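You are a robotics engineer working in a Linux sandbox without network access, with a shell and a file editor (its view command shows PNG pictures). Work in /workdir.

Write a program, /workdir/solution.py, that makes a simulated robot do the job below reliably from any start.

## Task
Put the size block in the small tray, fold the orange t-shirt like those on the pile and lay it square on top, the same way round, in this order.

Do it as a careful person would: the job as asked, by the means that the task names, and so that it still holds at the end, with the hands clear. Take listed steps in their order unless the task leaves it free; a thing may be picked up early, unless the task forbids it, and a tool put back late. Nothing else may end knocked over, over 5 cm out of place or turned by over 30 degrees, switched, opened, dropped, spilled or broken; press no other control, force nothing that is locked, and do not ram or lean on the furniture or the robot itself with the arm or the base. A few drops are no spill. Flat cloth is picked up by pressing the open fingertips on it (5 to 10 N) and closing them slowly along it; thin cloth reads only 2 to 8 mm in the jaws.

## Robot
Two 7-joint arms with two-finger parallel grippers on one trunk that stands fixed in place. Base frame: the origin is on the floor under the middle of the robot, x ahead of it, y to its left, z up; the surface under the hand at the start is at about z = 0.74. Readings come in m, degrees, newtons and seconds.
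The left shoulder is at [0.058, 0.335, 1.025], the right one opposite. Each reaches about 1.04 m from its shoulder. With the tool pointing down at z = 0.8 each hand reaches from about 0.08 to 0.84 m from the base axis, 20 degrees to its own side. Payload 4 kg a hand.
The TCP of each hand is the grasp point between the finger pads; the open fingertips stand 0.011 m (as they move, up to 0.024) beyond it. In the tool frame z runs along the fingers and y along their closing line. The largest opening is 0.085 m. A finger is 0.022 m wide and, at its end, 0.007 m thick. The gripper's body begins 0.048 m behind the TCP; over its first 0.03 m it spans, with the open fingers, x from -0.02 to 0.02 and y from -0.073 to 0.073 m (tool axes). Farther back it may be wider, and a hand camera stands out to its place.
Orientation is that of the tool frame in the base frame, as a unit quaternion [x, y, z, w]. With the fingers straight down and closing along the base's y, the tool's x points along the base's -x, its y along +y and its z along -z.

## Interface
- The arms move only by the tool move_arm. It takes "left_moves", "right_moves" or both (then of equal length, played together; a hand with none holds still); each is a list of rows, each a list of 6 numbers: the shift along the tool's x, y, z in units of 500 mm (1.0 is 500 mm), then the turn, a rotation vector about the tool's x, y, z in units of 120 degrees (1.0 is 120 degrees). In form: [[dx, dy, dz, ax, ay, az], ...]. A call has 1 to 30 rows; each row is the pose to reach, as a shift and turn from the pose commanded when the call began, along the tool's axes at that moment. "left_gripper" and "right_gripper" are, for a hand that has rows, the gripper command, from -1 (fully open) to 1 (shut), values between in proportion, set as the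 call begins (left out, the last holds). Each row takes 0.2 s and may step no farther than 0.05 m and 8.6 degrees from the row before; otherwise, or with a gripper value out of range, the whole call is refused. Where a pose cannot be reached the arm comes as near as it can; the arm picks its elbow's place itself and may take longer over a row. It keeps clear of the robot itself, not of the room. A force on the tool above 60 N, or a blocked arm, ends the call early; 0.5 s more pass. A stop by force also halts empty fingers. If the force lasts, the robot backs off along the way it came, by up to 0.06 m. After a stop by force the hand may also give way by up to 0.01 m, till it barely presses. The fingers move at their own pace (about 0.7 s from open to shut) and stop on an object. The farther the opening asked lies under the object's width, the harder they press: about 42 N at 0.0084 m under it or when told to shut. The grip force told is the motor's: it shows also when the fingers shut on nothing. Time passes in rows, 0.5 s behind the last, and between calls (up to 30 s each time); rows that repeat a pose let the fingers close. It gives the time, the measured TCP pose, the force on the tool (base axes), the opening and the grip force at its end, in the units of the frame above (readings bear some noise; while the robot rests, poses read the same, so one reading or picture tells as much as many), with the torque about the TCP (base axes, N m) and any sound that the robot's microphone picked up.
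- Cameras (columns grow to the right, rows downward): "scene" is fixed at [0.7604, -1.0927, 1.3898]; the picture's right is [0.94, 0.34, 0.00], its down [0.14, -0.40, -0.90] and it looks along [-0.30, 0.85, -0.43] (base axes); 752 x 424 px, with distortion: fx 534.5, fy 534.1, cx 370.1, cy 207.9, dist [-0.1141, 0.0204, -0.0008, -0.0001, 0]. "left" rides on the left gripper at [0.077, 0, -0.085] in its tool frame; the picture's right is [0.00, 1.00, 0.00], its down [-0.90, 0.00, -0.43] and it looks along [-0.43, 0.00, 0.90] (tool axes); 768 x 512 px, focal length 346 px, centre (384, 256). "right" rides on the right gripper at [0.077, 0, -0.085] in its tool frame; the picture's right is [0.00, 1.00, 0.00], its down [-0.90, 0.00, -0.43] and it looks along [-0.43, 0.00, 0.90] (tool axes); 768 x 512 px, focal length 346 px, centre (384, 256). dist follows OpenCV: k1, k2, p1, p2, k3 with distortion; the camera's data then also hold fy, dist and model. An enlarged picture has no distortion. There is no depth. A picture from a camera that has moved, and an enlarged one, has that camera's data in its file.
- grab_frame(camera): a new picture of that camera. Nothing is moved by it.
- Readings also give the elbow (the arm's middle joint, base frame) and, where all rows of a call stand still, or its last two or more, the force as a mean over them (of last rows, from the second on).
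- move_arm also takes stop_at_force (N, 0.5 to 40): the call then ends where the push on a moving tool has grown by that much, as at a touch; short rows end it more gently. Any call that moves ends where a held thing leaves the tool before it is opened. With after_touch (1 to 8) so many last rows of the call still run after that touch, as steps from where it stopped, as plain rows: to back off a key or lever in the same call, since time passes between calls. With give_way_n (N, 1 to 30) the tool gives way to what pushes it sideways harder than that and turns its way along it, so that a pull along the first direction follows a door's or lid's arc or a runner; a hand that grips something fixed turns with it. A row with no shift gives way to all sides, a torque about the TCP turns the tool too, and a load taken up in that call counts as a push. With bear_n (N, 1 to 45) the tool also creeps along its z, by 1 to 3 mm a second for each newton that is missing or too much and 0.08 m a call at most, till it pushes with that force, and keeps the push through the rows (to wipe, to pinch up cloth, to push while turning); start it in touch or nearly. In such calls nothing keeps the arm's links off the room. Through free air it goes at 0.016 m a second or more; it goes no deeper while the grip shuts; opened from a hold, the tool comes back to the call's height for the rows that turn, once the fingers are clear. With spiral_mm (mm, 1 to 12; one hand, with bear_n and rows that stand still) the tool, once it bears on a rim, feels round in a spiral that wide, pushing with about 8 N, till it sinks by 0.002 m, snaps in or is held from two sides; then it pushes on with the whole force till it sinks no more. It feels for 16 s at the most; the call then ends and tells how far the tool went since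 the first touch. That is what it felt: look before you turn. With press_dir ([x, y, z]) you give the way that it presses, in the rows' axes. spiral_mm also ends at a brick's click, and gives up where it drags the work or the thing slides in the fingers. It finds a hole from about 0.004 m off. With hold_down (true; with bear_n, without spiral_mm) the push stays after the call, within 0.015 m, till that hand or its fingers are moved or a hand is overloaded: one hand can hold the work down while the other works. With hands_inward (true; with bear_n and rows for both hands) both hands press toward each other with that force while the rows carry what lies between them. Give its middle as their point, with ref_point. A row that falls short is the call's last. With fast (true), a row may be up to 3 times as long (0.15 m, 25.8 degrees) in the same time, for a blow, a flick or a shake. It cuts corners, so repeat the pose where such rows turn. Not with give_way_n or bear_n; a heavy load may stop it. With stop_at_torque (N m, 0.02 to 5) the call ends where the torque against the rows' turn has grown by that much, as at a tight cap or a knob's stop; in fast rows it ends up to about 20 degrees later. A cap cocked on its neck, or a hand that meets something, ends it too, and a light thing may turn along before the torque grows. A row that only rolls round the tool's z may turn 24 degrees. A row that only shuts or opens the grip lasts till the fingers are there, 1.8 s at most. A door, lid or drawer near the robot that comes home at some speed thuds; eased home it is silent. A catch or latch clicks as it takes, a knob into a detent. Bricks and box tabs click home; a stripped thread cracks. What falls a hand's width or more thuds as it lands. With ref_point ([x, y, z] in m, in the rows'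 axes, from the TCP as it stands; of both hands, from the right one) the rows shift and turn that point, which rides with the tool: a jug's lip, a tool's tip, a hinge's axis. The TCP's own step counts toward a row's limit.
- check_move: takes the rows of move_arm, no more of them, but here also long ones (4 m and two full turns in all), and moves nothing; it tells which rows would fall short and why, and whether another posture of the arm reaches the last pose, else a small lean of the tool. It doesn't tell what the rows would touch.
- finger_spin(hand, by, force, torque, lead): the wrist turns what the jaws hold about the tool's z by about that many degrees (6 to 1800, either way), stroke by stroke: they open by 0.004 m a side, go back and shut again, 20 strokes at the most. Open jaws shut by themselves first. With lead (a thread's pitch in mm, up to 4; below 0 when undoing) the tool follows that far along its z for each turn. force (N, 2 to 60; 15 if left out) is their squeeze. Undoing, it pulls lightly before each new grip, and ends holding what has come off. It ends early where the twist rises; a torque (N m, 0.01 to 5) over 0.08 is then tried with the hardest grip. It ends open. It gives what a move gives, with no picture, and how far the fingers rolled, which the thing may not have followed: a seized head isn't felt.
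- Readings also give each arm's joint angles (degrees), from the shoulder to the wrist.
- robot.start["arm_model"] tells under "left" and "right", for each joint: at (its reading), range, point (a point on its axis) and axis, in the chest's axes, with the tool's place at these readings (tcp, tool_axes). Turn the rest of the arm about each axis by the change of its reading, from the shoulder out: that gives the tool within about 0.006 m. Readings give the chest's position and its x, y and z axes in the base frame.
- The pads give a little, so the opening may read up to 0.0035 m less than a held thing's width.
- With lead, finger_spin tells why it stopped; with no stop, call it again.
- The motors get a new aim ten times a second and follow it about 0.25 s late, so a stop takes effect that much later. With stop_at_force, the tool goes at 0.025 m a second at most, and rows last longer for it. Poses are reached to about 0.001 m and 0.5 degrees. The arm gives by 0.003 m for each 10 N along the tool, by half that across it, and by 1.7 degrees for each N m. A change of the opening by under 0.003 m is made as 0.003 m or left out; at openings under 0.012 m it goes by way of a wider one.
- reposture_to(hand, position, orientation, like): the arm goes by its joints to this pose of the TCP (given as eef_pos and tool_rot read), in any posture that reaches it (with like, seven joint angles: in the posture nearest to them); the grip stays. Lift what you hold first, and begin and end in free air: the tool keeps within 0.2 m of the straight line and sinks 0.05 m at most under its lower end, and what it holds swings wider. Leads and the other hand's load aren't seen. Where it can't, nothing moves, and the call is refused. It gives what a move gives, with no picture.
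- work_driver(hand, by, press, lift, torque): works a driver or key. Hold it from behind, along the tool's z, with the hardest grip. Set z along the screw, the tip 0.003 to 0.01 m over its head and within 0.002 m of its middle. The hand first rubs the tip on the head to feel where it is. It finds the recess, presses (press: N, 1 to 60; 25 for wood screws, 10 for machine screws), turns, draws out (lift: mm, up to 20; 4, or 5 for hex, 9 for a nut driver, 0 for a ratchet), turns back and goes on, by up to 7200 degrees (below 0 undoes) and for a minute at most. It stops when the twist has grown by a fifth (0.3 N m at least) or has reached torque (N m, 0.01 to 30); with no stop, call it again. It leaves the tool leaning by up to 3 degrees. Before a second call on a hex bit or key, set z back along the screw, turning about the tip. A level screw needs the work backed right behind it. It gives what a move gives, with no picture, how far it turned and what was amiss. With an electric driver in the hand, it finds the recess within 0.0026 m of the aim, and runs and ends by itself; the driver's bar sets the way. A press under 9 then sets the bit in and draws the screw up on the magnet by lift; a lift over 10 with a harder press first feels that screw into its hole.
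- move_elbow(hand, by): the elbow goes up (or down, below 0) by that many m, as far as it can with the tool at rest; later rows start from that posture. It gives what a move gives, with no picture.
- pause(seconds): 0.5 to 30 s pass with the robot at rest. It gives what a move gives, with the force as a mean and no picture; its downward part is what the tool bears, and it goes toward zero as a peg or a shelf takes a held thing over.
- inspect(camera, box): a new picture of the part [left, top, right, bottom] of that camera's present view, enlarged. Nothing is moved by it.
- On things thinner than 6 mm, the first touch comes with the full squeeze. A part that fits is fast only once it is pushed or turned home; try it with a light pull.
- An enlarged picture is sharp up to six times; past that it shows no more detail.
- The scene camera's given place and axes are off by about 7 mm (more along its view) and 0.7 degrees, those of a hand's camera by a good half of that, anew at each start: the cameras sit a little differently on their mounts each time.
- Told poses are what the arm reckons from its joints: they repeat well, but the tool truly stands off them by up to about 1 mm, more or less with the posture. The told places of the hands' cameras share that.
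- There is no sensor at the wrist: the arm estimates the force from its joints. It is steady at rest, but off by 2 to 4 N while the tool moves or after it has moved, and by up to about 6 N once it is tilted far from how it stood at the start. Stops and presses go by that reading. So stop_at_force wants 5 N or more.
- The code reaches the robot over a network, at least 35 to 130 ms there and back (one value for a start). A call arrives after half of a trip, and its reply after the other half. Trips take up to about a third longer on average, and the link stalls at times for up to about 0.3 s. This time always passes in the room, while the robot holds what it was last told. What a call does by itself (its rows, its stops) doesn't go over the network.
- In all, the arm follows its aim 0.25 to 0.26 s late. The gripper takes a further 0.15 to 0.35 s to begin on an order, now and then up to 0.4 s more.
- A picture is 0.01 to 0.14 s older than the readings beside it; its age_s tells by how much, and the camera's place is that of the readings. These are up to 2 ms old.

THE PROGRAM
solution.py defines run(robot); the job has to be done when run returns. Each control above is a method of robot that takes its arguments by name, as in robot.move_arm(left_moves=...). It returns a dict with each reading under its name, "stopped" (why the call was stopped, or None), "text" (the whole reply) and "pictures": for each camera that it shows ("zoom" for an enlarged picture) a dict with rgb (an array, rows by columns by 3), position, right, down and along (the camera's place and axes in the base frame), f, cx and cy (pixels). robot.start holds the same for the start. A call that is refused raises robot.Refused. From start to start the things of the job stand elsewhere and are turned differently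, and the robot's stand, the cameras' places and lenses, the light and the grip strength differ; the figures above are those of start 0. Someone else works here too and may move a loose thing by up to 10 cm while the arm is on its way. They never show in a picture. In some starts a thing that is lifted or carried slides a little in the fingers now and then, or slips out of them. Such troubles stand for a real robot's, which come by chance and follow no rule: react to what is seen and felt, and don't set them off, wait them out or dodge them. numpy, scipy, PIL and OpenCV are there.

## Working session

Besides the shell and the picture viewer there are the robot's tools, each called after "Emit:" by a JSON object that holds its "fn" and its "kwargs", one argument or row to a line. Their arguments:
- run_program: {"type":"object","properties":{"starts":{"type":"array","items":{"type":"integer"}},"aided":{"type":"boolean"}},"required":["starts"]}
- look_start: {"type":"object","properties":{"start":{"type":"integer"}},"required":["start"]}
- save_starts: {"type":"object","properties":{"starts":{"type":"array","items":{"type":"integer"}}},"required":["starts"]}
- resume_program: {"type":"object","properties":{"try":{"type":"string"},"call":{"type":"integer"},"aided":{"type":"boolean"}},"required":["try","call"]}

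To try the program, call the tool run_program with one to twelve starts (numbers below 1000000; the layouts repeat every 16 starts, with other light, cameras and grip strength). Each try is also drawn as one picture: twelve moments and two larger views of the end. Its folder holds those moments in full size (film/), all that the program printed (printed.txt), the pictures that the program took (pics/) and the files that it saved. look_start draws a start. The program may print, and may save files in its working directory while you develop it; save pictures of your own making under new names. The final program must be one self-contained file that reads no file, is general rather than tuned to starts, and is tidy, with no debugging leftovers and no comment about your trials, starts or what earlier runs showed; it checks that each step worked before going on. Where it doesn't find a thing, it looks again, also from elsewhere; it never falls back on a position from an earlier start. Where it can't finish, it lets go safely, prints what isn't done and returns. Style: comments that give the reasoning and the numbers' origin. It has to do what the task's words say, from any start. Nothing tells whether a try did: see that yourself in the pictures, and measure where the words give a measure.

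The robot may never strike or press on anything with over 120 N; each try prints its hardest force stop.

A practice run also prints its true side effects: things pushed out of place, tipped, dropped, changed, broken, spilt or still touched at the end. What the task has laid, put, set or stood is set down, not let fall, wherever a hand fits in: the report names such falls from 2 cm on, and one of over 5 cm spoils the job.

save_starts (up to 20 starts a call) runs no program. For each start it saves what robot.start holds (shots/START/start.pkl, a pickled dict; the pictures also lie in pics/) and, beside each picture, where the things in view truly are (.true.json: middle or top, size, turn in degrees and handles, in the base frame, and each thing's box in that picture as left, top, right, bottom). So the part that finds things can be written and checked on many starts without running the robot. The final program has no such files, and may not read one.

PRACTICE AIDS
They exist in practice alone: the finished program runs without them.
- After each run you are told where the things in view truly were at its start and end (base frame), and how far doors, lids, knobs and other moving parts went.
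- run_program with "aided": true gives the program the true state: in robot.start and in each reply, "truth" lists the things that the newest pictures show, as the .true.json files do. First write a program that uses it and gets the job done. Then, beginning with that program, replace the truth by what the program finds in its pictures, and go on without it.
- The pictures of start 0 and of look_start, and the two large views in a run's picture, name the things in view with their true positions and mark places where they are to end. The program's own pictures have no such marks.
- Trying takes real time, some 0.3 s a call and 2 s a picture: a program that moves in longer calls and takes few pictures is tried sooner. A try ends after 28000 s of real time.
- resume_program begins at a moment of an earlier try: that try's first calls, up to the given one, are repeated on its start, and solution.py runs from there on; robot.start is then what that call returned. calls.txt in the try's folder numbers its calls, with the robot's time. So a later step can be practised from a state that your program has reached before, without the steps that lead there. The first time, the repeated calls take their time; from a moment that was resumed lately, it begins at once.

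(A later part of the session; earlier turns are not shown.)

```bash
cd /workdir && cat parts/50_shirt.py
```

```text
# ---------------------------------------------------------------- the shirt

# Half the outline of the shirt lying flat, measured in pictures from above, as (down from the collar, aside):
# neck, collar, shoulder, sleeve with its upper and lower tip, armpit, hem.
HALF = np.array([(0.010, 0), (0.006, 0.035), (0, 0.059), (0.014, 0.070), (0.051, 0.152), (0.092, 0.2135), (0.142, 0.271),
                 (0.230, 0.2025), (0.219, 0.17), (0.483, 0.175), (0.483, 0)])
SHAPE = np.vstack([HALF, HALF[-2:0:-1] * [1, -1]])
EDGE = np.vstack([np.linspace(a, b, 1 + int(np.linalg.norm(b - a) / 0.01), endpoint=False)
                  for a, b in zip(SHAPE, np.roll(SHAPE, -1, axis=0))])
# The body alone, with the hem as narrow as it gets when it has hung; and the room in which a sleeve may lie.
BODY = np.array([(0.012, 0.06), (0.055, 0.15), (0.219, 0.165), (0.483, 0.16)])
BODY = np.vstack([BODY, BODY[::-1] * [1, -1]])
SLEEVE = np.array([(0.04, 0.14), (0.12, 0.28), (0.2, 0.28), (0.27, 0.22), (0.27, 0.14)])
# The neck with one shoulder and its sleeve, and some points of the chest beside them.
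WING = EDGE[(EDGE[:, 0] < 0.225) & (EDGE[:, 1] > -0.075) & ((EDGE[:, 0] < 0.1) | (EDGE[:, 1] > 0.215))]
CHEST = np.array(list(itertools.product((0.05, 0.1, 0.15), np.linspace(-0.06, 0.1, 5))))
SHOULDER_GRIP = np.array([0.066, 0.164])  # 8 mm inside the edge, at the sleeve's seam.
SLOPE = 33.0  # Of the edge there, in degrees.
LENGTH = HALF[-1, 0]


class Shirt:
    """What a survey shows of the shirt: its patch on the map and what is seen of its print."""

    def __init__(self, mask, marks):
        self.mask, self.field, self.edge = mask, outside(mask), outline(mask)
        # The table can pass for the print along the outline, where the cameras disagree.
        self.marks = GRID[marks & (self.field < -0.015)]
        self.front_up = len(self.marks) * CELL ** 2 > 0.0001

    def tip(self, direction, among=None):
        """The middle of that part of the outline which lies farthest in a direction."""
        edge = self.edge if among is None else self.edge[among]
        if not len(edge):
            raise Trouble('a corner of the shirt was not found')
        depth = edge @ unit(direction)
        close = (depth > depth.max() - 0.003) & (np.linalg.norm(edge - edge[depth.argmax()], axis=1) < 0.03)
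        return edge[close].mean(0)

    def inside(self, tip, depth):
        """The point that far from a tip of the outline, toward the cloth around it."""
        return tip + depth * unit(GRID[self.mask & (np.linalg.norm(GRID - tip, axis=-1) < 0.05)].mean(0) - tip)

    def misfit(self, poses, side):
        """How badly the wing of that side fits for poses (x, y, bearing of the way down), in m."""
        along = way(poses[:, 2]).T[:, None]
        aside = along[..., ::-1] * [-side, side]

        def depths(local):
            return sample(self.field, poses[:, None, :2] + local[:, :1] * along + local[:, 1:] * aside)

        return np.abs(depths(WING)).clip(0, 0.015).mean(1) + depths(CHEST).clip(0, 0.015).mean(1)

    def wing(self):
        """The shirt's frame (at the collar, bearing toward the hem) that fits the neck and one sleeve best; its misfit and that side."""
        poses, scale = np.array([(*(p - 0.01 * way(a)), a) for p in self.edge[::3] for a in range(0, 360, 4)]), [1, 1, 400]
        fits = [(optimize.minimize(lambda q: self.misfit(q[None] * scale, side)[0], start, method='Nelder-Mead',
                                   options={'initial_simplex': start + 0.005 * np.eye(4, 3), 'xatol': 3e-4, 'fatol': 1e-5}), side)
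                for side in (1, -1) for start in poses[np.argsort(self.misfit(poses, side))[:5]] / scale]
        best, side = min(fits, key=lambda fit: fit[0].fun)
        return Box(best.x[:2], wrap(400 * best.x[2])), best.fun, side

    def shoulders(self, pose, free=(1, -1)):
        """Where to pinch the shoulder of each side (1, -1); None if one doesn't lie at the outline.

        A sleeve that doesn't lie free may cover its seam, so that shoulder is taken 3 cm nearer to the neck.
        """
        points = {}
        for side in (1, -1):
            aim = pose.place((SHOULDER_GRIP if side in free else np.array([0.037, 0.132])) * [1, side])
            edge = self.edge[np.linalg.norm(self.edge - aim, axis=1).argmin()]
            if np.linalg.norm(edge - aim) > 0.03:
                return None
            points[side] = self.inside(edge, 0.008)
        return points

    def corners(self):
        """Tips worth lifting the shirt by, the best first.

        The best are right angles between long sides, as the hem has them. Those along the near side don't
        count: that is the fold by which the shirt was laid. Then come the tips that stand out farthest.
        """
        points = cv2.approxPolyDP(self.edge.astype(np.float32), 0.012, True)[:, 0].astype(float)
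        turn = np.sign(cv2.contourArea(points.astype(np.float32), oriented=True))
        square = []
        for a, b, c in zip(np.roll(points, 1, axis=0), points, np.roll(points, -1, axis=0)):
            shorter = min(np.linalg.norm(b - a), np.linalg.norm(c - b))
            if shorter > 0.07 and 62 < turn * wrap(bearing(c - b) - bearing(b - a)) < 118 and b[0] > self.edge[:, 0].min() + 0.11:
                square.append((shorter, b))
        tips, middle = [b for _, b in sorted(square, key=lambda s: -s[0])], GRID[self.mask].mean(0)
        for tip in self.edge[np.argsort(-np.linalg.norm(self.edge - middle, axis=1))]:
            if len(tips) < 4 and all(np.linalg.norm(tip - other) > 0.08 for other in tips):
                tips.append(tip)
        return tips

    def spread(self):
        """The frame that fits the whole outline best, and how much (m^2) is missing from the body or lies outside the shape."""
        def depths(q):
            return sample(self.field, Box(q[:2], 400 * q[2]).place(EDGE))

        # The flat shirt's centre of area lies 0.235 m down from the collar.
        starts = [[*(GRID[self.mask].mean(0) - 0.235 * way(a)), a / 400] for a in range(0, 360, 10)]
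        best = optimize.least_squares(depths, min(starts, key=lambda q: np.abs(depths(q)).mean()), loss='cauchy', f_scale=0.005).x
        pose = Box(best[:2], wrap(400 * best[2]))
        room = filled(pose.place(SHAPE)) | filled(pose.place(SLEEVE)) | filled(pose.place(SLEEVE * [1, -1]))
        return pose, area(grown(filled(pose.place(BODY)), -0.012) & ~self.mask) + area(~grown(room, 0.015) & self.mask)


def holding(box, spots, height, leans, least=0):
    """Poses of both hands, side by side with their jaws closing along the box, whose fingertips are at its spots.

    They roll forward about the line between them as far as the reach needs, by `least` degrees or more.
    """
    def poses(roll):
        frames = {h: rolled(frame(box.angle - 90 * SIDE[h], leans[h]), -box.axes[1], roll) for h in HANDS}
        return {h: (at(box.place(spots[h]), height) - 0.02 * R[:, 2], R) for h, R in frames.items()}

    return min(map(poses, np.arange(least, 91, 3)), key=lambda pair: max(0, *(strain(h, *pair[h]) for h in HANDS)))


def through(pairs):
    """The paths of both hands through pairs of poses."""
    return {h: [pair[h] for pair in pairs] for h in HANDS}


class Folder(Bench):
    """Spreads the shirt on its face with the collar toward the robot, folds it and lays it on the pile."""

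    @property
    def collar_x(self):
        """Where the collar is to lie: at the near edge, for the hem to be in reach, but clear of the trunk."""
        return max(self.near + 0.03, 0.25)

    def shirt_in(self, views, height=0.004):
        mask = merged(views, 'orange', height, hidden=(self.pile.corners(0.012), self.pile_top))
        mask = largest(mask & filled(self.table.corners(0.03)), 0.012)
        return None if mask is None else Shirt(mask, np.any([v.plan('white', height) & v.plan('clear', height) for v in views], axis=0))

    def find_shirt(self, height=0.004, ahead=0.2):
        for views in itertools.chain([self.survey(self.lane, ahead)], self.sweep(0.2)):
            shirt = self.shirt_in(views, height)
            if shirt:
                return shirt
        raise Trouble('the shirt was not found')

    def grasp_tip(self, shirt, skip):
        """The left hand pinches the best tip that it can reach, after skipping so many."""
        tips = [(tip, shirt.inside(tip, 0.02)) for tip in shirt.corners()]
        tips = [(tip, xy) for tip, xy in tips if any(stances('left', xy, np.arange(0, 360, 15)))]
        if not tips:
            raise Trouble('the shirt is out of reach')
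        tip, xy = tips[skip % len(tips)]
        R = frame(*stance('left', xy, bearing(xy - tip) + 90))
        log('tip', tip, skip)
        self.arms.move({'right': [self.stand_by('right')], 'left': [(at(xy, 0.22), R)]})
        pinch(self.arms, {'left': (xy, R)})

    def lay_by_trail(self):
        """Lets the shirt hang from the left hand and draws it out on the table; the right takes the tip that trails.

        That tip hung lowest: it is a sleeve or a corner of the hem. Held by two such corners and drawn over
        the table, the shirt lies folded just once, along the line between them.
        """
        arms = self.arms
        x, R = max(self.near + 0.2, 0.46), frame(-90, 20)
        # The longest line across the shirt measures 0.56 m. Flatter than 45 degrees, the way down doesn't pile it up.
        carry(arms, {'left': [(at(arms.pos('left'), 0.25), None), (at([x, self.lane - 0.2], 0.6), R)]}, speed=0.3, soft=True, rest=3)
        carry(arms, {'left': [(at([x, self.lane + 0.33], 0.16), R)]}, speed=0.25)
        arms.move({'right': [camera_pose([x - 0.08, self.lane - 0.12], 0.45)]}, jaws={'right': OPEN}, rest=1)
        shirt = self.shirt_in([self.view('right')])
        if not shirt:
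            raise Trouble('the trailing tip was not seen')
        tip = shirt.tip([0, -1])
        xy = shirt.inside(tip, 0.018)
        grips = {'left': (-90, 20), 'right': stance('right', xy, 90)}
        log('TRAIL', tip, truth(arms) and truth(arms)['own_corners'])
        pinch(arms, {'right': (xy, frame(*grips['right']))})
        self.lay(grips, np.linalg.norm(arms.pos('left') - arms.pos('right')), 0.38, taut=True)

    def lay(self, grips, span, hang, goal=90, beyond=0.06, twists=(0, 0), taut=False):
        """Lifts the shirt, held by both hands with those (head, lean), till it hangs free, and draws it onto the table.

        span: between the hands; hang: of the cloth below them; beyond: how far it will reach past them;
        goal: bearing from the right hand to the left, 90 to draw it toward the robot, 0 or 180 to draw it sideways;
        twists: inward turn of each hand while the shirt hangs, and when it comes down; taut: feel for the span.
        """
        arms = self.arms
        start, gap = (arms.pos('left') + arms.pos('right'))[:2] / 2, arms.pos('left') - arms.pos('right')
        line, half = 90 + wrap(bearing(gap) - 90), span / 2
        if goal == 90:
            end, away = np.array([self.collar_x + beyond, self.lane]), way(0)
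            # The hands stay 7 cm from the wall.
            run = min(hang + 0.05, self.near + 2 * self.table.half[0] - 0.07 - end[0])
        else:
            # The far hand is highest on its own side.
            away, run = way(90 if goal == 0 else -90), hang + 0.05
            end = np.array([self.collar_x + 0.22, self.lane]) - (0.24 - beyond) * away
        # Cameras that face each other need a lean to stay apart; the others would lean the wrists together.
        leans = {h: np.clip(lean, 15, 45) * (abs(wrap(head - line - 90 - 90 * SIDE[h])) < 90) for h, (head, lean) in grips.items()}
        hanging, lying = twists

        def both(*stops):
            """stops: (middle between the hands, height, share of the turn, twist)"""
            return {h: [(at(middle + SIDE[h] * half * way(line + share * (goal - line)), height),
                         frame(head + share * (goal - line - SIDE[h] * twist), lean + share * (leans[h] - lean)))
                        for middle, height, share, twist in stops] for h, (head, lean) in grips.items()}

        def rising(*shares):
            return [(start + s * (end + 0.28 * away - start), 0.2 + s * (hang - 0.14), s, hanging) for s in shares]

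        top = end + run * away, hang + 0.055, 1, hanging
        lift = start, max(0.11, *(arms.pos(h)[2] - TABLE for h in HANDS)), 0, hanging
        if taut:
            carry(arms, both(lift, *rising(0.5, 1)), speed=0.3, soft=True)
            half += 0.06
            arms.move(both(*rising(1)), speed=0.05, stop_at_force=5)
            half = np.linalg.norm(arms.pos('left') - arms.pos('right')) / 2 - 0.012
            log('  taut', span, 2 * half, arms.state['left_force'], arms.state['right_force'])
            carry(arms, both(*rising(1), top), speed=0.25, soft=True, rest=1)
        else:
            carry(arms, both(lift, *rising(0.25, 0.5, 0.75, 1), top), speed=0.3, soft=True, rest=2)
        # Down at 45 degrees, the cloth is laid as fast as it is drawn.
        carry(arms, both((end + 0.3 * away, 0.3, 1, hanging), (end + 0.18 * away, 0.18, 1, lying),
                         (end + 0.025 * away, 0.033, 1, lying), (end, 0.028, 1, lying)), speed=0.2)
        release(arms, HANDS)

    def lay_by_shoulders(self, shoulders, front_up):
        """Lifts the shirt by its shoulders and draws it onto the table, on its face and with the collar toward the robot.

        Where that would cross the arms, it is given a quarter turn first, and the hands change shoulders next time.
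        """
        # The side of the shirt that goes to the left hand, and the bearing of the line from the right hand to the left.
        mirror = -1 if front_up else 1
        line, goal = 90 + wrap(bearing(shoulders[mirror] - shoulders[-mirror]) - 90), 90
        # The hand at the far shoulder gets past the other hand only on its own side of the lane.
        own_side = (line - 90) * (shoulders[1][1] + shoulders[-1][1] - 2 * self.lane) < 0
        if abs(line - 90) > (105 if own_side else 75):
            mirror, line = -mirror, 90 + wrap(line + 90)
            goal = 0 if line < 90 else 180
        points = {h: shoulders[mirror * SIDE[h]] for h in HANDS}
        # Turning the hands swings the sleeves toward the side that will lie uppermost, so that they don't get under it.
        twists = np.array([10, 50]) * (1 if goal == 90 else -1) - mirror * SLOPE
        grips = {h: stance(h, points[h], line - SIDE[h] * mirror * SLOPE, turn=goal - line - SIDE[h] * twists[1]) for h in HANDS}
        log('shoulders', points, line, goal, grips, twists)
        pinch(self.arms, {h: (points[h], frame(*grips[h])) for h in HANDS})
        span = min(2 * SHOULDER_GRIP[1], np.linalg.norm(points['left'] - points['right']) + 0.01) - 0.006
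        self.lay(grips, span, LENGTH - SHOULDER_GRIP[0], goal, SHOULDER_GRIP[0], twists)

    def smooth_sleeve(self, pose, hand):
        """Strokes the sleeve next to that hand outward, while the other hand holds the back down.

        A sleeve that is left turned over onto the back would make a lump right on the crease.
        """
        arms, other = self.arms, OTHER[hand]

        def spot(hand, down, aside, height, lean=25):
            # The pile and the tray begin LANE from the middle; the hand takes 3.5 cm.
            x, y = pose.point(down, aside * SIDE[hand])
            R = frame(pose.angle - 90 * SIDE[hand], lean)
            return at([x, np.clip(y, self.lane - LANE + 0.035, self.lane + LANE - 0.035)], height) - TIPS * R[:, 2], R

        arms.move({h: [spot(h, 0.17, 0.075, 0.09)] for h in HANDS}, jaws=dict.fromkeys(HANDS, JAWS))
        arms.move({h: [spot(h, 0.17, 0.075, 0.011)] for h in HANDS}, speed=0.2)
        arms.hold([other], rows=5, bear_n=15, hold_down=True, press_dir=(arms.rot(other).T @ -UP).tolist())
        # The fingers' lowest corners pass 6 mm above the table: over the body's two layers, but not over a third.
        arms.move({hand: [spot(hand, 0.17, 0.09, SWEEP), spot(hand, 0.16, 0.17, SWEEP), spot(hand, 0.135, 0.27, SWEEP - 0.003, 8), spot(hand, 0.135, 0.27, 0.09, 8)]}, speed=0.12)
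        arms.move({other: [spot(other, 0.17, 0.075, 0.09)]}, speed=0.2)

    def spread_out(self, lays=16):
        """Works the shirt until it lies flat on its face in the lane. Returns its frame."""
        size, stuck, by_shoulders, smoothed = 0.0, 0, 0, False
        for count in range(lays):
            shirt = self.find_shirt()
            pose, amiss = shirt.spread()
            wing, misfit, side = shirt.wing()
            stuck, size = (stuck + 1) * (abs(area(shirt.mask) - size) < 0.004), area(shirt.mask)
            log('SHIRT area %.3f front %d wing %.4f amiss %.4f' % (size, len(shirt.marks), misfit, amiss), 'pose', pose.centre, round(pose.angle, 1), 'span', pose.local(shirt.edge)[:, 1].max().round(3), pose.local(shirt.edge)[:, 1].min().round(3), 'truth', truth(self.arms) and truth(self.arms)['own_corners'])
            placed = abs(pose.angle) < 12 and np.abs(pose.centre - [self.collar_x, self.lane]).max() < 0.055
            # 20 cm^2 is a corner of 6 cm turned over.
            flat = placed and amiss < 0.002 and not shirt.front_up
            curled = [h for h in HANDS if (SIDE[h] * pose.local(shirt.edge)[:, 1]).max() < 0.255]
            if flat and (smoothed or not curled):
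                return pose
            # A sleeve that lies free fits within 4 mm, and other outlines are off by more.
            shoulders = shirt.shoulders(pose) if amiss < 0.012 else shirt.shoulders(wing, [side]) if misfit < 0.004 else None
            # A fold that is pinched with the shoulder stays in, however often the shirt is laid that way.
            by_shoulders = by_shoulders + (0 if flat else 1 if placed else 0.5) if shoulders and by_shoulders < 2.5 else 0
            smoothed = flat
            try:
                if flat:
                    log('SMOOTH', curled)
                    for hand in curled:
                        self.smooth_sleeve(pose, hand)
                elif by_shoulders:
                    self.lay_by_shoulders(shoulders, shirt.front_up)
                else:
                    self.grasp_tip(shirt, stuck)
                    self.lay_by_trail()
            except Trouble as trouble:
                log('trouble', trouble)
                self.let_go()
        raise Trouble('the shirt could not be spread out')

    def fold_side(self, pose, hand):
        """Folds the side next to that hand onto the back: it takes the hem's corner, the other hand the sleeve."""
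        arms, other, side, shirt = self.arms, OTHER[hand], SIDE[hand], self.find_shirt()
        local = pose.local(shirt.edge) * [1, side]
        down, out = pose.axes[0], side * pose.axes[1]
        # This finds the end of the sleeve's upper edge, or where that curls away: from there to the neck there is no slack.
        tip = shirt.tip(out - 0.7 * down, local[:, 0] < 0.16)
        corner = shirt.tip(out + down, local[:, 0] > 0.35)
        points = {hand: corner - 0.02 * down - 0.008 * out, other: tip + 0.01 * down - 0.012 * out}
        # The hand that reaches across comes in at a slant. The fold mirrors that slant, so the hand turns with it.
        grips = {hand: stance(hand, points[hand], pose.angle),
                 other: next(stances(other, points[other], pose.angle + side * np.array([20, 30, 40, 10]), least=35), None)}
        if not grips[other]:
            raise Trouble('the sleeve is out of reach')
        turns = {hand: 0.0, other: np.clip(-2 * (grips[other][0] - pose.angle), -45, 45)}
        log('side', hand, 'tip', pose.local(tip), 'corner', pose.local(corner), grips, turns)
        arms.move({hand: [(at(points[hand], 0.2), frame(*grips[hand]))]})
        pinch(arms, {h: (points[h], frame(*grips[h])) for h in HANDS})
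        # The shoulders are made 1.5 cm narrower than the pile: their folds open a little when the shirt is lifted.
        creases, paths = {hand: self.pile.half[1] - 0.001, other: self.pile.half[1] - 0.007}, {h: [] for h in HANDS}
        for share, h in itertools.product(np.linspace(0, 1, 7)[1:], HANDS):
            radius, angle = (points[h] - pose.centre) @ out - creases[h], np.pi * share
            lean = grips[h][1] + (share * (15 - grips[h][1]) if h == other else 0)
            # The arc is flattened, so that it never lifts the fold itself.
            paths[h].append((at(points[h] - radius * (1 - np.cos(angle)) * out, TIPS + 0.75 * radius * np.sin(angle) + 0.012 * share),
                             frame(grips[h][0] + share * turns[h], lean)))
        carry(arms, paths, speed=0.2)
        release(arms, HANDS)
        arms.move({other: [(at([pose.centre[0] + 0.15, self.lane - 0.14 * side], 0.3), frame(0, 20))]})
        edge = ((self.find_shirt(0.007).edge - pose.centre) @ out).max()
        log('CREASE', hand, edge - self.pile.half[1])
        if abs(edge - self.pile.half[1]) > 0.02:
            raise Trouble('a side of the shirt did not fold as aimed')

    def fold_collar(self, angle):
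        """Carries the shoulders over to the hem, which turns the front up. The shirt's sides are folded in."""
        shirt = self.find_shirt(0.007)
        arms, strip = self.arms, Box.fit(shirt.mask).facing(angle)
        local, half = strip.local(shirt.edge), strip.half[1] - 0.025
        hem = local[np.abs(local[:, 1]) < 0.04, 0].max()
        spots = {h: np.array([local[np.abs(local[:, 1] - SIDE[h] * half) < 0.01, 0].min() + 0.023, SIDE[h] * half]) for h in HANDS}
        # The lean keeps the cameras apart, which face each other.
        leans = {h: next(stances(h, strip.place(spots[h]), [strip.angle - 90 * SIDE[h]], least=25), (0, 25))[1] for h in HANDS}
        log('STRIP', strip.centre, strip.angle, 2 * strip.half, 'out', strip.distance(shirt.edge).max(), hem, spots, leans)
        pinch(arms, {h: (p[:2], R) for h, (p, R) in holding(strip, spots, 0.004, leans).items()}, jaws=0.05, thick=0.008)
        # The front is to be as long as the pile, which leaves the hem 3 cm short of the collar.
        fold, pairs = (spots['left'][0] + spots['right'][0]) / 4 + (hem - 0.008) / 2, []
        for share in np.linspace(0, 1, 9)[1:]:
            moved = {h: (fold - (fold - along) * np.cos(np.pi * share), aside) for h, (along, aside) in spots.items()}
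            height = 0.004 + 0.65 * (hem - fold) * np.sin(np.pi * share) + 0.026 * share
            # The roll keeps the grippers off the wall.
            pairs.append(holding(strip, moved, height, {h: leans[h] + share * (25 - leans[h]) for h in HANDS}, 15 * share))
        carry(arms, through(pairs), speed=0.2)
        release(arms, HANDS)

    def find_bundle(self, angle, strict):
        """The rectangle around the folded shirt, with its bearing toward the collar. strict: it has to be neat."""
        shirt = self.find_shirt(0.018, 0.3)
        fit = Box.fit(shirt.mask).facing(angle)
        local = fit.local(shirt.edge)
        low, high = local.min(0), local.max(0)
        log('BUNDLE', fit.centre, fit.angle, 'fit', 2 * fit.half, 'extent', high - low, 'out', low + fit.half, high - fit.half, 'fill %.3f' % (area(shirt.mask) / np.prod(high - low)), 'print', len(shirt.marks), len(shirt.marks) and fit.local(shirt.marks.mean(0)) - [low[0], 0], 'truth', truth(self.arms))
        # The limits are a little tighter than those of a neat fold: 2.5 cm in size, 1.5 cm sticking out.
        if strict and (np.abs(high - low - 2 * self.pile.half).max() > 0.028 or max(high[1], -low[1]) > fit.half[1] + 0.016):
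            raise Trouble('the folded shirt has not the size of the pile')
        # The print lies on the middle line, like the collar; 35 of its 44 cm^2 have to show.
        if strict and (len(shirt.marks) * CELL ** 2 < 0.0035 or abs(fit.local(shirt.marks.mean(0))[1]) > 0.016):
            raise Trouble('the front of the shirt is not in the middle')
        return Box(fit.point((low[0] + high[0]) / 2), fit.angle, [(high[0] - low[0]) / 2, fit.half[1]])

    def lay_on_pile(self, angle, strict):
        """Lifts the folded shirt by its fold, sets its collar end on the pile's and draws it down over the pile."""
        self.measure_pile()
        arms, pile, top, bundle = self.arms, self.pile, self.pile_top, self.find_bundle(angle, strict)
        fold, hang = 0.012 - bundle.half[0], 2 * bundle.half[0]

        def both(*stops):
            """stops: (Box, place along it, height). The left hand leans far, since it has to reach across to the pile."""
            return through([holding(box, {h: (along, (bundle.half[1] - 0.03) * SIDE[h]) for h in HANDS}, height, {'left': 45, 'right': 10})
                            for box, along, height in stops])

        pinch(arms, {h: (p[:2], R) for h, [(p, R)] in both((bundle, fold, 0.004)).items()}, jaws=0.055, thick=0.012)
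        clear, collar = top + hang + 0.03, pile.half[0] - 0.006
        carry(arms, both((bundle, fold + 0.04, 0.1), (bundle, fold + 0.13, 0.22), (bundle, fold + 0.13, clear)), speed=0.2)
        carry(arms, both((pile, 0.0, clear), (pile, collar, clear)), speed=0.2, soft=True, rest=2)
        snap(arms)
        # The fold ends 2 cm beyond the fingers, at the pile's edge.
        carry(arms, both((pile, collar, top + hang - 0.012), (pile, collar - 0.06, top + hang - 0.06), (pile, 0.0, top + 0.115),
                         (pile, 0.038 - pile.half[0], top + 0.035), (pile, 0.02 - pile.half[0], top + 0.025)), speed=0.15)
        release(arms, HANDS, 0.04)

    def pat_down(self, thick=0.008):
        """Pats the shirt on the pile with the open fingers, along its sides, where the folds stand up."""
        arms, top = self.arms, self.pile_top
        arms.rise(HANDS, top + 0.15)
        arms.move({'left': [self.stand_by('left')]})
        R = frame(self.pile.angle + 90, 10)
        arms.move({'right': [(at(self.pile.centre, top + 0.12), R)]}, jaws={'right': OPEN})
        for aside in (0.08, 0.04, -0.04, -0.08):
            # Wide open, the fingers are 9 cm apart and end 13 mm under the TCP.
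            arms.move({'right': [(at(self.pile.point(along, aside), top + 0.013 + z), R)
                                 for along in (-0.058, -0.028, 0.002, 0.032) for z in (0.042, thick, thick, 0.042)]}, speed=0.06)

    def lies_square(self):
        """Whether, from above, nothing stands out from the pile and the print lies in its middle."""
        pile, view = self.pile, self.look_down(self.pile.centre - [0.05, 0], 0.5)
        # The shirt's edges stand 12 mm above the pile, its top 22 mm.
        mask = largest(view.plan('orange', self.pile_top + 0.012) & view.plan('clear', self.pile_top + 0.012), 0.01)
        marks = GRID[view.plan('white', self.pile_top + 0.022) & (pile.distance(GRID) < -0.01)]
        log('END', len(marks), len(marks) and pile.local(marks.mean(0)), pile.local(outline(mask)).min(0) + pile.half, pile.local(outline(mask)).max(0) - pile.half, truth(self.arms))
        if mask is None or len(marks) * CELL ** 2 < 0.0026:
            return False
        return pile.distance(outline(mask)).max() < 0.018 and np.abs(pile.local(marks.mean(0)) + [0.01, 0]).max() < 0.02

    def take_off_pile(self):
        """Brings the shirt back to the table, unless it lies there."""
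        if not self.shirt_in(self.survey(self.lane)):
            xy = self.pile.point(0.0, 0.07)
            R = frame(*stance('right', xy, bearing(xy - SHOULDER['right'][:2])))
            self.arms.move({'left': [self.stand_by('left')]})
            pinch(self.arms, {'right': (xy, R)}, thick=0.02, ground=self.pile_top)
            carry(self.arms, {'right': [(at(xy, 0.5), R)]}, speed=0.2)
            self.let_go()
        self.measure_pile()

    def again(self, step, *arguments):
        """Does a step, with up to two more looks and tries where its pinch takes nothing."""
        for _ in range(2):
            try:
                return step(*arguments)
            except Missed:
                log('trouble missed')
                self.let_go()
        return step(*arguments)

    def fold_onto_pile(self, rounds=5):
        """Folds the shirt and lays it on the pile; where a step fails, it begins again from the spreading."""
        for count in range(1, rounds + 1):
            try:
                if count > 1:
                    self.take_off_pile()
                self.make_room()
                pose = self.spread_out()
                for hand in HANDS:
                    self.again(self.fold_side, pose, hand)
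                # The tray is back in its place, and the block is in it, before the last fold is made.
                self.restore_tray(self.find_shirt(0.007).edge)
                self.block_to_tray()
                self.again(self.fold_collar, pose.angle)
                self.again(self.lay_on_pile, pose.angle, count < rounds)
                pat_test(self)
                if self.lies_square():
                    return
                raise Trouble('the shirt does not lie square on the pile')
            except Trouble as trouble:
                log('trouble', trouble)
                if count == rounds:
                    raise
                self.let_go()
```

```bash
cd /workdir && cat mk.py && cat parts/10_motion.py parts/30_hands.py
```

```text
"""pictures at log markers: mk.py cols k regex dirs ; marks(d) gives (line, left file, right file)"""
import sys,glob,re,os,cv2,numpy as np
from ort import ort
from mont import mont
from sv import lane,near
def marks(d):
    calls=[l.split() for l in open(d+'/calls.txt')]; calls=[(int(c[0]),float(c[1]),c[3]) for c in calls if c and c[0].isdigit()]
    fs=[f for f in sorted(glob.glob(d+'/pics/*.png'),key=lambda f:int(f.split('/')[-1].split('_')[0])) if '/000_' not in f]; pic=dict(zip([c[0] for c in calls if c[2] in('grab_frame','inspect')],fs))
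    L=open(d+'/log.txt').read().split('\n'); t=0; out=[]
    for l in L:
        m=re.match(r'^   +(\d+\.\d) w',l)
        if m: t=float(m.group(1))
        elif l and not l.startswith(' '):
            i=max([k for k,c in enumerate(calls) if c[1]<=t+0.051]+[0]); g=[]
            while i+1<len(calls) and calls[i+1][2]=='grab_frame': i+=1; g.append(pic[calls[i][0]])
            out.append((l,next((f for f in g if 'left' in f),None),next((f for f in g if 'right' in f),None)))
    return out
if __name__=='__main__':
    ims=[];lab=[]; cols=int(sys.argv[1])
    for d in sys.argv[4:]:
        M=[m for m in marks(d) if re.match(sys.argv[3],m[0]) and m[2]]; n=int(os.environ.get('N',99)); M=M[:n] if n>0 else M[n:]
        for l,a,b in M:
            ims.append(ort(b,max(near(d)+0.03,0.25)+0.54,lane(d)+0.3,0.6,0.6,float(sys.argv[2]),marks=False)); lab.append(d[-3:]+' '+b.split('/')[-1][:3]+' '+l[:6])
    mont(ims,'v/a.png',cols,labels=lab)
import contextlib
import itertools

import cv2
import numpy as np
from scipy import ndimage, optimize
from scipy.spatial.transform import Rotation

HANDS = ('left', 'right')
SIDE = {'left': 1.0, 'right': -1.0}
OTHER = {'left': 'right', 'right': 'left'}
UP = np.array([0.0, 0.0, 1.0])
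TABLE = 0.74
OPEN = 0.085
SHOULDER = {h: np.array([0.058, 0.335 * SIDE[h], 1.025]) for h in HANDS}
UPPER_ARM, FOREARM, WRIST = 0.421, 0.3145, 0.3095
REACH = (0.262, 0.71)
CAMERA = np.array([0.077, 0.0, -0.085])
POSTURE = [-24, 26, -96, 75, 46, 97, -61]
HEADS = (-150, 100)


class Trouble(Exception):
    """A step that cannot be done."""


def unit(v):
    return np.asarray(v, float) / max(np.linalg.norm(v), 1e-9)


def way(angle):
    return np.array([np.cos(np.radians(angle)), np.sin(np.radians(angle))])


def bearing(v):
    return float(np.degrees(np.arctan2(v[1], v[0])))


def wrap(angle, period=360.0):
    return (angle + period / 2) % period - period / 2


def across(v):
    return np.array([-v[1], v[0]])


def at(xy, height):
    return np.array([xy[0], xy[1], TABLE + height])


def frame(head=0.0, lean=0.0):
    return Rotation.from_euler('ZY', [head, -lean], degrees=True).as_matrix() @ np.diag([1.0, -1.0, -1.0])


def strain(hand, p, R):
    """Above 0 where the wrist would be too far from the shoulder, too near to it, or bent too sharply."""
    arm = p - WRIST * R[:, 2] - SHOULDER[hand]
    span = np.linalg.norm(arm)
    along = arm / span
    lift = unit(UP - along[2] * along)
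    sag = np.arccos(np.clip((span ** 2 + FOREARM ** 2 - UPPER_ARM ** 2) / (2 * span * FOREARM), -1, 1))
    forearm = along * np.cos(sag) - lift * np.sin(sag)
    bend = np.arccos(np.clip(forearm @ R[:, 2], -1, 1))
    return max(span - REACH[1], REACH[0] - span, 0.3 * (bend - np.radians(100)))


def eased(hand, p, R):
    """R, tipped away from the shoulder or toward it as far as the arm needs to get to p."""
    if strain(hand, p, R) <= 0:
        return R
    ray = unit(p - SHOULDER[hand])
    turn = unit(np.cross(R[:, 2], ray))
    cramped = np.linalg.norm(p - WRIST * R[:, 2] - SHOULDER[hand]) < REACH[0]
    turn *= -0.7 if cramped else np.arccos(np.clip(R[:, 2] @ ray, -1, 1))
    low, high = 0.0, 0.9
    for _ in range(9):
        mid = (low + high) / 2
        low, high = (mid, high) if strain(hand, p, Rotation.from_rotvec(turn * mid).as_matrix() @ R) > 0 else (low, mid)
    return Rotation.from_rotvec(turn * high).as_matrix() @ R


def apart(A, B):
    return np.degrees(np.arccos(np.clip((np.sum(A * B) - 1) / 2, -1, 1)))


def between(a, b, share):
    turn = Rotation.from_matrix(a[1].T @ b[1]).as_rotvec()
    return a[0] + share * (b[0] - a[0]), a[1] @ Rotation.from_rotvec(share * turn).as_matrix()


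def rolled(R, axis, angle):
    return Rotation.from_rotvec(np.radians(angle) * np.r_[axis, 0.0]).as_matrix() @ R


class Arms:
    def __init__(self, robot):
        self.robot = robot
        self.state = dict(robot.start)

    def call(self, control, **arguments):
        """Uses a control of the robot and keeps the readings that it gives."""
        try:
            self.state.update(getattr(self.robot, control)(**arguments))
        except self.robot.Refused as refusal:
            raise Trouble('the robot refused a call: %s' % refusal) from refusal

    def pos(self, hand):
        return np.array(self.state[hand + '_eef_pos'], float)

    def rot(self, hand):
        return Rotation.from_quat(self.state[hand + '_tool_rot']).as_matrix()

    def width(self, hand):
        return self.state[hand + '_width']

    def holds(self, hand):
        return self.width(hand) > 0.0007 and self.state[hand + '_gripper_force'] > 5

    def swing_out(self, hand):
        """Keeps the elbow swung outward by 30 to 80 degrees about the line from shoulder to wrist.

        Left to itself it wanders inward; the upper arm then circles the vertical and winds joint 1 to its end.
        """
        along = unit(self.pos(hand) - WRIST * self.rot(hand)[:, 2] - SHOULDER[hand])
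        top = unit(UP - along[2] * along)
        elbow = self.state[hand + '_elbow'] - SHOULDER[hand]
        up, out = elbow @ top, SIDE[hand] * elbow @ np.cross(top, along)
        swing = np.degrees(np.arctan2(out, up))
        height = self.pos(hand)[2] - TABLE
        if (swing < 3 or self.state[hand + '_joint angles'][1] < 0) and height > 0.3:
            self.repose(hand, self.pos(hand), self.rot(hand))
        # Just above the table it may stay lower: raising it would bring the forearm into line with the tool.
        elif swing > 0 and not 30 < swing < (80 if height > 0.13 else 95) and height > 0.09:
            by = (np.hypot(up, out) * np.cos(np.radians(50)) - up) * top[2]
            with contextlib.suppress(Trouble):
                self.call('move_elbow', hand=hand, by=float(np.sign(by) * max(abs(by), 0.02)))
            trace(self, 'elbow %.3f' % by)

    def play(self, rows, jaws=None, **options):
        for hand, poses in rows.items():
            p0, R0 = self.pos(hand), self.rot(hand)
            options[hand + '_moves'] = [
                np.r_[R0.T @ (p - p0) / 0.5, Rotation.from_matrix(R0.T @ R).as_rotvec(degrees=True) / 120].tolist()
                for p, R in poses]
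            if jaws and hand in jaws:
                options[hand + '_gripper'] = float(np.clip(1 - 2 * jaws[hand] / 0.085, -1, 1))
        self.call('move_arm', **options)
        trace(self, 'move %d rows' % len(poses))
        return not self.state['stopped'] and 'short by' not in self.state['text']

    def move(self, paths, speed=0.5, jaws=None, rest=0, soft=False, **options):
        """paths: {hand: [(p, R), ...]}"""
        for hand in paths:
            if not self.holds(hand):
                self.swing_out(hand)
        now = {h: (self.pos(h), self.rot(h)) for h in paths}
        fine = {h: [now[h]] for h in paths}
        for i in range(len(next(iter(paths.values())))):
            goal = {h: (now[h][0] if paths[h][i][0] is None else np.asarray(paths[h][i][0], float),
                        now[h][1] if paths[h][i][1] is None else paths[h][i][1]) for h in paths}
            n = 1 + int(max(max(np.linalg.norm(goal[h][0] - now[h][0]) / 0.006, apart(goal[h][1], now[h][1]) / 1.5) for h in paths))
            share = np.arange(1, n + 1)[:, None] / n
            for h in paths:
                turn = Rotation.from_matrix(now[h][1].T @ goal[h][1]).as_rotvec()
                fine[h] += [(p, eased(h, p, R)) for p, R in zip(now[h][0] + share * (goal[h][0] - now[h][0]),
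                                                                now[h][1] @ Rotation.from_rotvec(share * turn).as_matrix())]
            now = goal
        fast = speed > 0.22
        step, swing = 0.2 * speed, 20.0 if fast else 6.5
        cost = np.cumsum(np.max([[0.0] + [max(np.linalg.norm(b[0] - a[0]) / step, apart(a[1], b[1]) / swing)
                                          for a, b in zip(f, f[1:])] for f in fine.values()], axis=0))
        n = max(1, int(np.ceil(cost[-1] * (1.5 if soft else 1))))
        share = np.arange(1, n + 1) / n
        if soft:
            share = share - 0.5 * np.sin(2 * np.pi * share) / (2 * np.pi)
        picks = np.interp(np.r_[share, np.ones(rest)] * cost[-1], cost + 1e-9 * np.arange(len(cost)), np.arange(len(cost)))
        rows = {h: [between(f[int(k)], f[min(int(k) + 1, len(f) - 1)], k % 1) for k in picks] for h, f in fine.items()}
        if fast:
            options['fast'] = True
        for first in range(0, len(picks), 30):
            if not self.play({h: rows[h][first:first + 30] for h in paths}, jaws, **options):
                return False
        return True

    def hold(self, hands, rows=1, jaws=None, **options):
        for hand in hands:
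            options[hand + '_moves'] = [[0.0] * 6] * rows
            if jaws is not None:
                options[hand + '_gripper'] = float(np.clip(1 - 2 * jaws / 0.085, -1, 1))
        self.call('move_arm', **options)
        trace(self, 'hold %s' % jaws)

    def rise(self, hands, height=0.16):
        """Lifts those of the hands that are low straight up, over everything on the table."""
        low = [h for h in hands if self.pos(h)[2] < TABLE + height - 0.03]
        if low:
            self.move({h: [(at(self.pos(h), height), None)] for h in low})

    def repose(self, hand, p, R):
        like = POSTURE[:6] + [POSTURE[6] - SIDE[hand] * wrap(bearing(R[:, 1]) + 90)]
        with contextlib.suppress(Trouble):
            self.call('reposture_to', hand=hand, position=p.tolist(), orientation=Rotation.from_matrix(R).as_quat().tolist(), like=like)
        trace(self, 'repose')



# ---------------------------------------------------------------- handling cloth

TIPS = 0.024  # The fingertips stand this far beyond the TCP when the jaws are half open or less.
JAWS = 0.04


class Missed(Trouble):
    """A pinch that took nothing, and so left the cloth as it lay."""


def stances(hand, xy, heads, least=20, turn=0.0):
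    """Those heads from which the hand gets to xy and can go on to turn so far, each with the lean that it needs.

    The lean of 20 degrees brings the camera in over the fingers, away from the wall and the other hand.
    """
    for head in wrap(np.asarray(heads, float)):
        if all(HEADS[0] <= a * SIDE[hand] <= HEADS[1] for a in (head, head + turn)):
            for lean in [*range(least, 65, 5), *range(least - 5, -1, -5)]:
                if strain(hand, at(xy, TIPS), frame(head, lean)) <= 0:
                    yield head, lean
                    break


def stance(hand, xy, edge, turn=0.0):
    """(head, lean) for a pinch at xy whose jaws close as squarely as they can across an edge of that bearing."""
    found = list(stances(hand, xy, edge + np.arange(0, 360, 7.5), turn=turn))
    if not found:
        raise Trouble('a place on the table is out of reach')
    return min(found, key=lambda s: abs(wrap(s[0] - edge, 180)) + 0.7 * abs(s[1] - 20) + 0.05 * abs(s[0] + 60 * SIDE[hand]))


def pinch(arms, grips, jaws=JAWS, thick=0.004, ground=0.0):
    """Presses the open fingertips on the cloth with 7 N and shuts them along it. grips: {hand: (xy, R)}"""
    arms.move({h: [(at(xy, ground + 0.11), R)] for h, (xy, R) in grips.items()}, jaws=dict.fromkeys(grips, jaws))
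    if not arms.move({h: [(at(xy, ground + thick + TIPS + 0.003), R)] for h, (xy, R) in grips.items()}, speed=0.2):
        raise Trouble('the hands did not get to the cloth')
    press = unit(sum(R.T @ -UP for _, R in grips.values())).tolist()
    arms.hold(grips, rows=5, bear_n=7, press_dir=press)
    arms.hold(grips, jaws=0.0, bear_n=7, press_dir=press)
    if empty(arms, grips):
        raise Missed('a pinch took no cloth')


def empty(arms, hands):
    """Cloth reads 2 mm or more in the jaws, and empty jaws next to nothing."""
    return any(arms.width(h) < 0.001 for h in hands)


def carry(arms, paths, **options):
    """Moves hands that hold something; a call ends by itself where it slips out."""
    if not arms.move(paths, **options):
        raise Trouble('a move was cut short (%s)' % (arms.state['stopped'] or 'out of reach'))
    if empty(arms, paths):
        raise Trouble('the load slipped out of the fingers')


def release(arms, hands, jaws=0.025):
    """Opens just enough to let go, so that the fingers don't spread the cloth, and draws them out upward."""
    arms.hold(hands, jaws=jaws)
    arms.move({h: [(arms.pos(h) + 0.07 * UP, None)] for h in hands}, speed=0.2)
```

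```bash
cd /workdir && awk '/^SMOOTH/{f=1} f{print; n++} n>22{exit}' runs/027_start125/log.txt | cut -c1-330; for s in 121 123 124 126 128 129 131; do echo == $s; grep -E '^(SHIRT|SMOOTH|SWEEP|trouble|CREASE|STRIP|BUNDLE|END|side|VIEWS)' runs/027_start$s/log.txt | sed -E 's/ truth .*//; s/\{.name.*//' | grep -B1 -A1 SMOOTH; done
```

```text
SMOOTH ['left', 'right']
   295.0 w1296 repose  |l 0.410 0.164 1.212 F-2.1 w85.3 q-41,20,-107,81,40,93,-59 s36 |r 0.410 -0.116 1.212 F-0.2 w85.3 q-77,-30,-68,78,-30,90,-0 s-59
   299.4 w1301 repose  |l 0.410 0.164 1.212 F-1.4 w85.3 q-41,20,-107,81,40,93,-59 s36 |r 0.410 -0.116 1.212 F1.1 w85.3 q-24,20,-94,77,40,95,-63 s34
   301.6 w1304 move 5 rows  |l 0.444 0.111 0.851 F-1.2 w40.5 q-30,81,-99,111,73,70,12 s91 |r 0.435 -0.057 0.852 F1.4 w40.5 q-24,74,-92,113,75,61,-2 s81
   302.8 w1308 move 2 rows  |l 0.444 0.112 0.774 F0.5 w40.5 q-31,88,-91,114,83,66,11 s90 |r 0.435 -0.058 0.773 F1.0 w40.5 q-23,81,-84,115,87,56,-6 s80
   304.4 w1326 hold None  |l 0.444 0.112 0.774 F0.2 w40.5 q-31,88,-91,114,83,66,10 s90 |r 0.435 -0.057 0.766 F15.5 w41.6 q-23,82,-83,115,87,55,-6 s80
   307.6 w1366 move 12 rows  |l 0.420 0.293 0.853 F-1.1 w40.5 q-48,72,-98,117,67,82,23 s83 |r 0.435 -0.057 0.766 F15.8 w41.6 q-23,82,-83,115,87,55,-6 s80
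   308.9 w1376 move 3 rows stopped in row 3 (right hand): the held thing left the tool; the commanded pose is now the measured one |l 0.420 0.292 0.853 F-0.7 w40.5 q-48,72,-98,117,67,82,23 s83 |r 0.435 -0.059 0.831 F-0.2 w40.5 q-24,75,-90,114,78,59,-4 s80
   309.9 w1377 move 2 rows  |l 0.444 0.112 0.852 F-0.1 w40.5 q-31,78,-97,111,71,68,13 s88 |r 0.435 -0.058 0.852 F-0.2 w40.5 q-24,73,-92,113,75,60,-3 s80
   311.2 w1382 move 2 rows  |l 0.444 0.112 0.772 F-0.3 w40.5 q-31,86,-89,114,82,62,12 s87 |r 0.434 -0.057 0.773 F-0.7 w40.5 q-22,80,-84,115,86,55,-6 s79
   312.9 w1396 hold None  |l 0.445 0.111 0.766 F16.1 w41.3 q-31,87,-88,114,83,62,12 s87 |r 0.434 -0.058 0.773 F-0.7 w40.5 q-22,80,-84,115,86,55,-6 s79
   315.9 w1431 move 12 rows  |l 0.443 0.085 0.767 F8.9 w39.7 q-30,88,-88,114,84,58,10 s88 |r 0.391 -0.214 0.854 F-8.9 w39.7 q-42,66,-94,123,65,66,10 s75
   317.6 w1444 move 3 rows stopped in row 3 (left hand): the held thing left the tool; the commanded pose is now the measured one |l 0.442 0.102 0.838 F1.1 w40.0 q-30,79,-95,112,74,65,11 s87 |r 0.394 -0.188 0.863 F-1.3 w40.0 q-42,66,-94,122,65,63,11 s76
   318.4 w1451 move 1 rows  |l 0.442 0.102 0.899 F-0.4 w40.0 q-30,74,-101,109,66,70,12 s87 |r 0.394 -0.188 0.900 F1.0 w40.0 q-43,63,-99,120,59,66,13 s76
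   320.6 w1469 elbow 0.159  |l 0.442 0.101 0.899 F-1.8 w40.0 q-30,49,-73,109,35,44,39 s50 |r 0.394 -0.188 0.900 F1.3 w40.0 q-43,63,-99,120,59,66,13 s76
   322.0 w1491 move 3 rows  |l 0.412 0.209 1.113 F-1.4 w40.5 q-56,38,-100,91,18,80,52 s56 |r 0.411 -0.160 1.111 F0.6 w40.5 q-38,48,-112,90,40,90,21 s76
   324.5 w1496 move 6 rows  |l 0.410 0.164 1.213 F0.1 w85.3 q-95,3,-130,82,15,82,-35 s0 |r 0.410 -0.116 1.212 F1.1 w85.3 q-70,-9,-96,78,1,82,-28 s-19
SHIRT area 0.088 front 0 wing 0.0063 amiss 0.0524 pose [0.466 0.236] -83.4 span 0.21 -0.178 truth [[0.694, 0.07, 0.744], [0.63, -0.228, 0.747], [0.42, -0.226, 0.741], [0.405, -0.176, 0.782]]
tip [0.696 0.078] 0
   328.3 w1503 repose  |l 0.410 0.164 1.213 F0.4 w85.3 q-95,3,-130,82,15,82,-35 s0 |r 0.410 -0.116 1.212 F1.5 w85.3 q-25,20,-96,78,40,94,-63 s35
   331.6 w1507 repose  |l 0.410 0.164 1.213 F-2.1 w85.3 q-43,21,-109,82,40,93,-60 s36 |r 0.410 -0.116 1.212 F0.1 w85.3 q-26,20,-96,78,40,94,-63 s35
   333.8 w1509 move 5 rows  |l 0.680 0.065 0.959 F-0.7 w85.3 q-9,66,-85,63,68,78,-5 s75 |r 0.377 -0.580 1.202 F2.9 w85.3 q-83,48,-122,69,54,118,-11 s92
   335.4 w1510 move 2 rows  |l 0.681 0.066 0.850 F-1.2 w40.5 q-11,73,-80,72,75,67,-11 s73 |r 0.378 -0.580 1.202 F1.5 w85.3 q-83,48,-122,69,55,118,-11 s92
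== 121
SHIRT area 0.160 front 0 wing 0.0055 amiss 0.0006 pose [ 0.277 -0.091] -4.1 span 0.22 -0.22
SMOOTH ['left', 'right']
SHIRT area 0.140 front 0 wing 0.0049 amiss 0.0155 pose [ 0.278 -0.056] 0.3 span 0.238 -0.238
--
SHIRT area 0.150 front 0 wing 0.0043 amiss 0.0012 pose [ 0.283 -0.107] 2.1 span 0.187 -0.184
SMOOTH ['left', 'right']
SHIRT area 0.097 front 0 wing 0.0044 amiss 0.0448 pose [0.432 0.007] -73.8 span 0.211 -0.178
--
SHIRT area 0.169 front 0 wing 0.0029 amiss 0.0000 pose [ 0.267 -0.101] -2.2 span 0.227 -0.258
SMOOTH ['left']
SHIRT area 0.117 front 0 wing 0.0057 amiss 0.0283 pose [ 0.293 -0.023] -2.3 span 0.23 -0.175
--
SHIRT area 0.157 front 0 wing 0.0055 amiss 0.0010 pose [ 0.281 -0.1  ] 0.9 span 0.189 -0.222
SMOOTH ['left', 'right']
SHIRT area 0.051 front 29 wing 0.0059 amiss 0.0854 pose [ 0.676 -0.28 ] 159.1 span 0.212 -0.173
== 123
SHIRT area 0.155 front 0 wing 0.0055 amiss 0.0004 pose [0.383 0.095] -1.5 span 0.19 -0.227
SMOOTH ['left', 'right']
SHIRT area 0.136 front 0 wing 0.0047 amiss 0.0108 pose [ 0.819 -0.045] 147.8 span 0.158 -0.215
--
SHIRT area 0.161 front 0 wing 0.0050 amiss 0.0008 pose [0.372 0.091] -1.5 span 0.219 -0.211
SMOOTH ['left', 'right']
SHIRT area 0.142 front 0 wing 0.0051 amiss 0.0172 pose [0.315 0.13 ] 1.6 span 0.222 -0.235
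--
SHIRT area 0.162 front 0 wing 0.0054 amiss 0.0000 pose [0.372 0.091] -4.1 span 0.233 -0.222
SMOOTH ['left', 'right']
SHIRT area 0.120 front 0 wing 0.0070 amiss 0.0277 pose [ 0.524 -0.098] 69.9 span 0.194 -0.196
--
SHIRT area 0.156 front 0 wing 0.0052 amiss 0.0013 pose [0.396 0.05 ] 7.8 span 0.216 -0.203
SMOOTH ['left', 'right']
SHIRT area 0.053 front 0 wing 0.0062 amiss 0.0835 pose [ 0.732 -0.024] 177.5 span 0.174 -0.228
== 124
SHIRT area 0.156 front 0 wing 0.0067 amiss 0.0012 pose [0.414 0.031] 0.9 span 0.224 -0.204
SMOOTH ['left', 'right']
SHIRT area 0.130 front 0 wing 0.0056 amiss 0.0129 pose [ 0.873 -0.011] 157.8 span 0.162 -0.2
--
SHIRT area 0.152 front 0 wing 0.0057 amiss 0.0012 pose [ 0.429 -0.02 ] 10.2 span 0.23 -0.164
SMOOTH ['left', 'right']
SHIRT area 0.125 front 0 wing 0.0069 amiss 0.0199 pose [ 0.425 -0.035] 20.8 span 0.228 -0.197
--
SHIRT area 0.158 front 0 wing 0.0063 amiss 0.0000 pose [0.411 0.023] -1.4 span 0.235 -0.197
SMOOTH ['left', 'right']
SHIRT area 0.054 front 0 wing 0.0060 amiss 0.0845 pose [ 0.269 -0.049] -17.8 span 0.239 -0.181
== 126
SHIRT area 0.157 front 0 wing 0.0058 amiss 0.0000 pose [0.428 0.066] -2.9 span 0.193 -0.227
SMOOTH ['left', 'right']
SHIRT area 0.138 front 0 wing 0.0040 amiss 0.0095 pose [0.438 0.178] -28.7 span 0.197 -0.186
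--
SHIRT area 0.154 front 0 wing 0.0057 amiss 0.0013 pose [0.43  0.014] 5.8 span 0.238 -0.195
SMOOTH ['left', 'right']
SHIRT area 0.124 front 0 wing 0.0051 amiss 0.0268 pose [0.359 0.051] 6.3 span 0.217 -0.232
--
SHIRT area 0.164 front 0 wing 0.0052 amiss 0.0000 pose [0.421 0.046] 1.6 span 0.216 -0.221
SMOOTH ['left', 'right']
SHIRT area 0.050 front 0 wing 0.0062 amiss 0.0833 pose [0.798 0.157] -175.1 span 0.184 -0.184
== 128
SHIRT area 0.151 front 0 wing 0.0045 amiss 0.0011 pose [0.372 0.049] 7.8 span 0.207 -0.178
SMOOTH ['left', 'right']
SHIRT area 0.134 front 0 wing 0.0046 amiss 0.0156 pose [ 0.395 -0.002] 6.7 span 0.206 -0.242
--
SHIRT area 0.147 front 0 wing 0.0046 amiss 0.0019 pose [0.384 0.065] 5.5 span 0.187 -0.202
SMOOTH ['left', 'right']
SHIRT area 0.117 front 0 wing 0.0062 amiss 0.0321 pose [0.432 0.039] 20.5 span 0.237 -0.175
--
SHIRT area 0.162 front 0 wing 0.0050 amiss 0.0000 pose [0.37  0.085] -2.0 span 0.244 -0.214
SMOOTH ['left', 'right']
SHIRT area 0.129 front 0 wing 0.0064 amiss 0.0226 pose [0.383 0.137] 2.1 span 0.245 -0.229
--
SHIRT area 0.163 front 0 wing 0.0042 amiss 0.0000 pose [0.367 0.088] -2.9 span 0.232 -0.229
SMOOTH ['left', 'right']
SHIRT area 0.061 front 0 wing 0.0068 amiss 0.0763 pose [ 0.314 -0.125] 39.5 span 0.18 -0.222
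== 129
SHIRT area 0.162 front 0 wing 0.0045 amiss 0.0006 pose [0.371 0.108] 1.7 span 0.22 -0.231
SMOOTH ['left', 'right']
SHIRT area 0.090 front 0 wing 0.0060 amiss 0.0530 pose [ 0.69  -0.199] 122.0 span 0.214 -0.187
--
SHIRT area 0.160 front 0 wing 0.0049 amiss 0.0000 pose [0.369 0.132] -3.0 span 0.232 -0.192
SMOOTH ['left', 'right']
SHIRT area 0.117 front 0 wing 0.0061 amiss 0.0308 pose [ 0.494 -0.059] 64.0 span 0.175 -0.214
--
SHIRT area 0.159 front 0 wing 0.0062 amiss 0.0004 pose [0.365 0.126] 1.7 span 0.208 -0.235
SMOOTH ['left', 'right']
SHIRT area 0.056 front 0 wing 0.0071 amiss 0.0832 pose [0.68  0.056] -168.1 span 0.175 -0.213
== 131
SHIRT area 0.151 front 0 wing 0.0061 amiss 0.0011 pose [ 0.246 -0.084] -10.3 span 0.186 -0.22
SMOOTH ['left', 'right']
SHIRT area 0.124 front 0 wing 0.0049 amiss 0.0178 pose [ 0.722 -0.243] 150.3 span 0.179 -0.185
--
SHIRT area 0.154 front 0 wing 0.0059 amiss 0.0001 pose [ 0.252 -0.131] 5.5 span 0.217 -0.205
SMOOTH ['left', 'right']
SHIRT area 0.152 front 0 wing 0.0058 amiss 0.0068 pose [ 0.25  -0.052] -0.0 span 0.231 -0.243
SHIRT area 0.158 front 0 wing 0.0049 amiss 0.0005 pose [ 0.228 -0.121] 0.4 span 0.24 -0.21
SMOOTH ['left', 'right']
SHIRT area 0.115 front 0 wing 0.0043 amiss 0.0290 pose [ 0.278 -0.111] 16.0 span 0.232 -0.174
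--
SHIRT area 0.153 front 0 wing 0.0073 amiss 0.0011 pose [ 0.237 -0.094] -0.7 span 0.194 -0.228
SMOOTH ['left', 'right']
SHIRT area 0.121 front 0 wing 0.0038 amiss 0.0299 pose [ 0.251 -0.115] -2.2 span 0.248 -0.19
```

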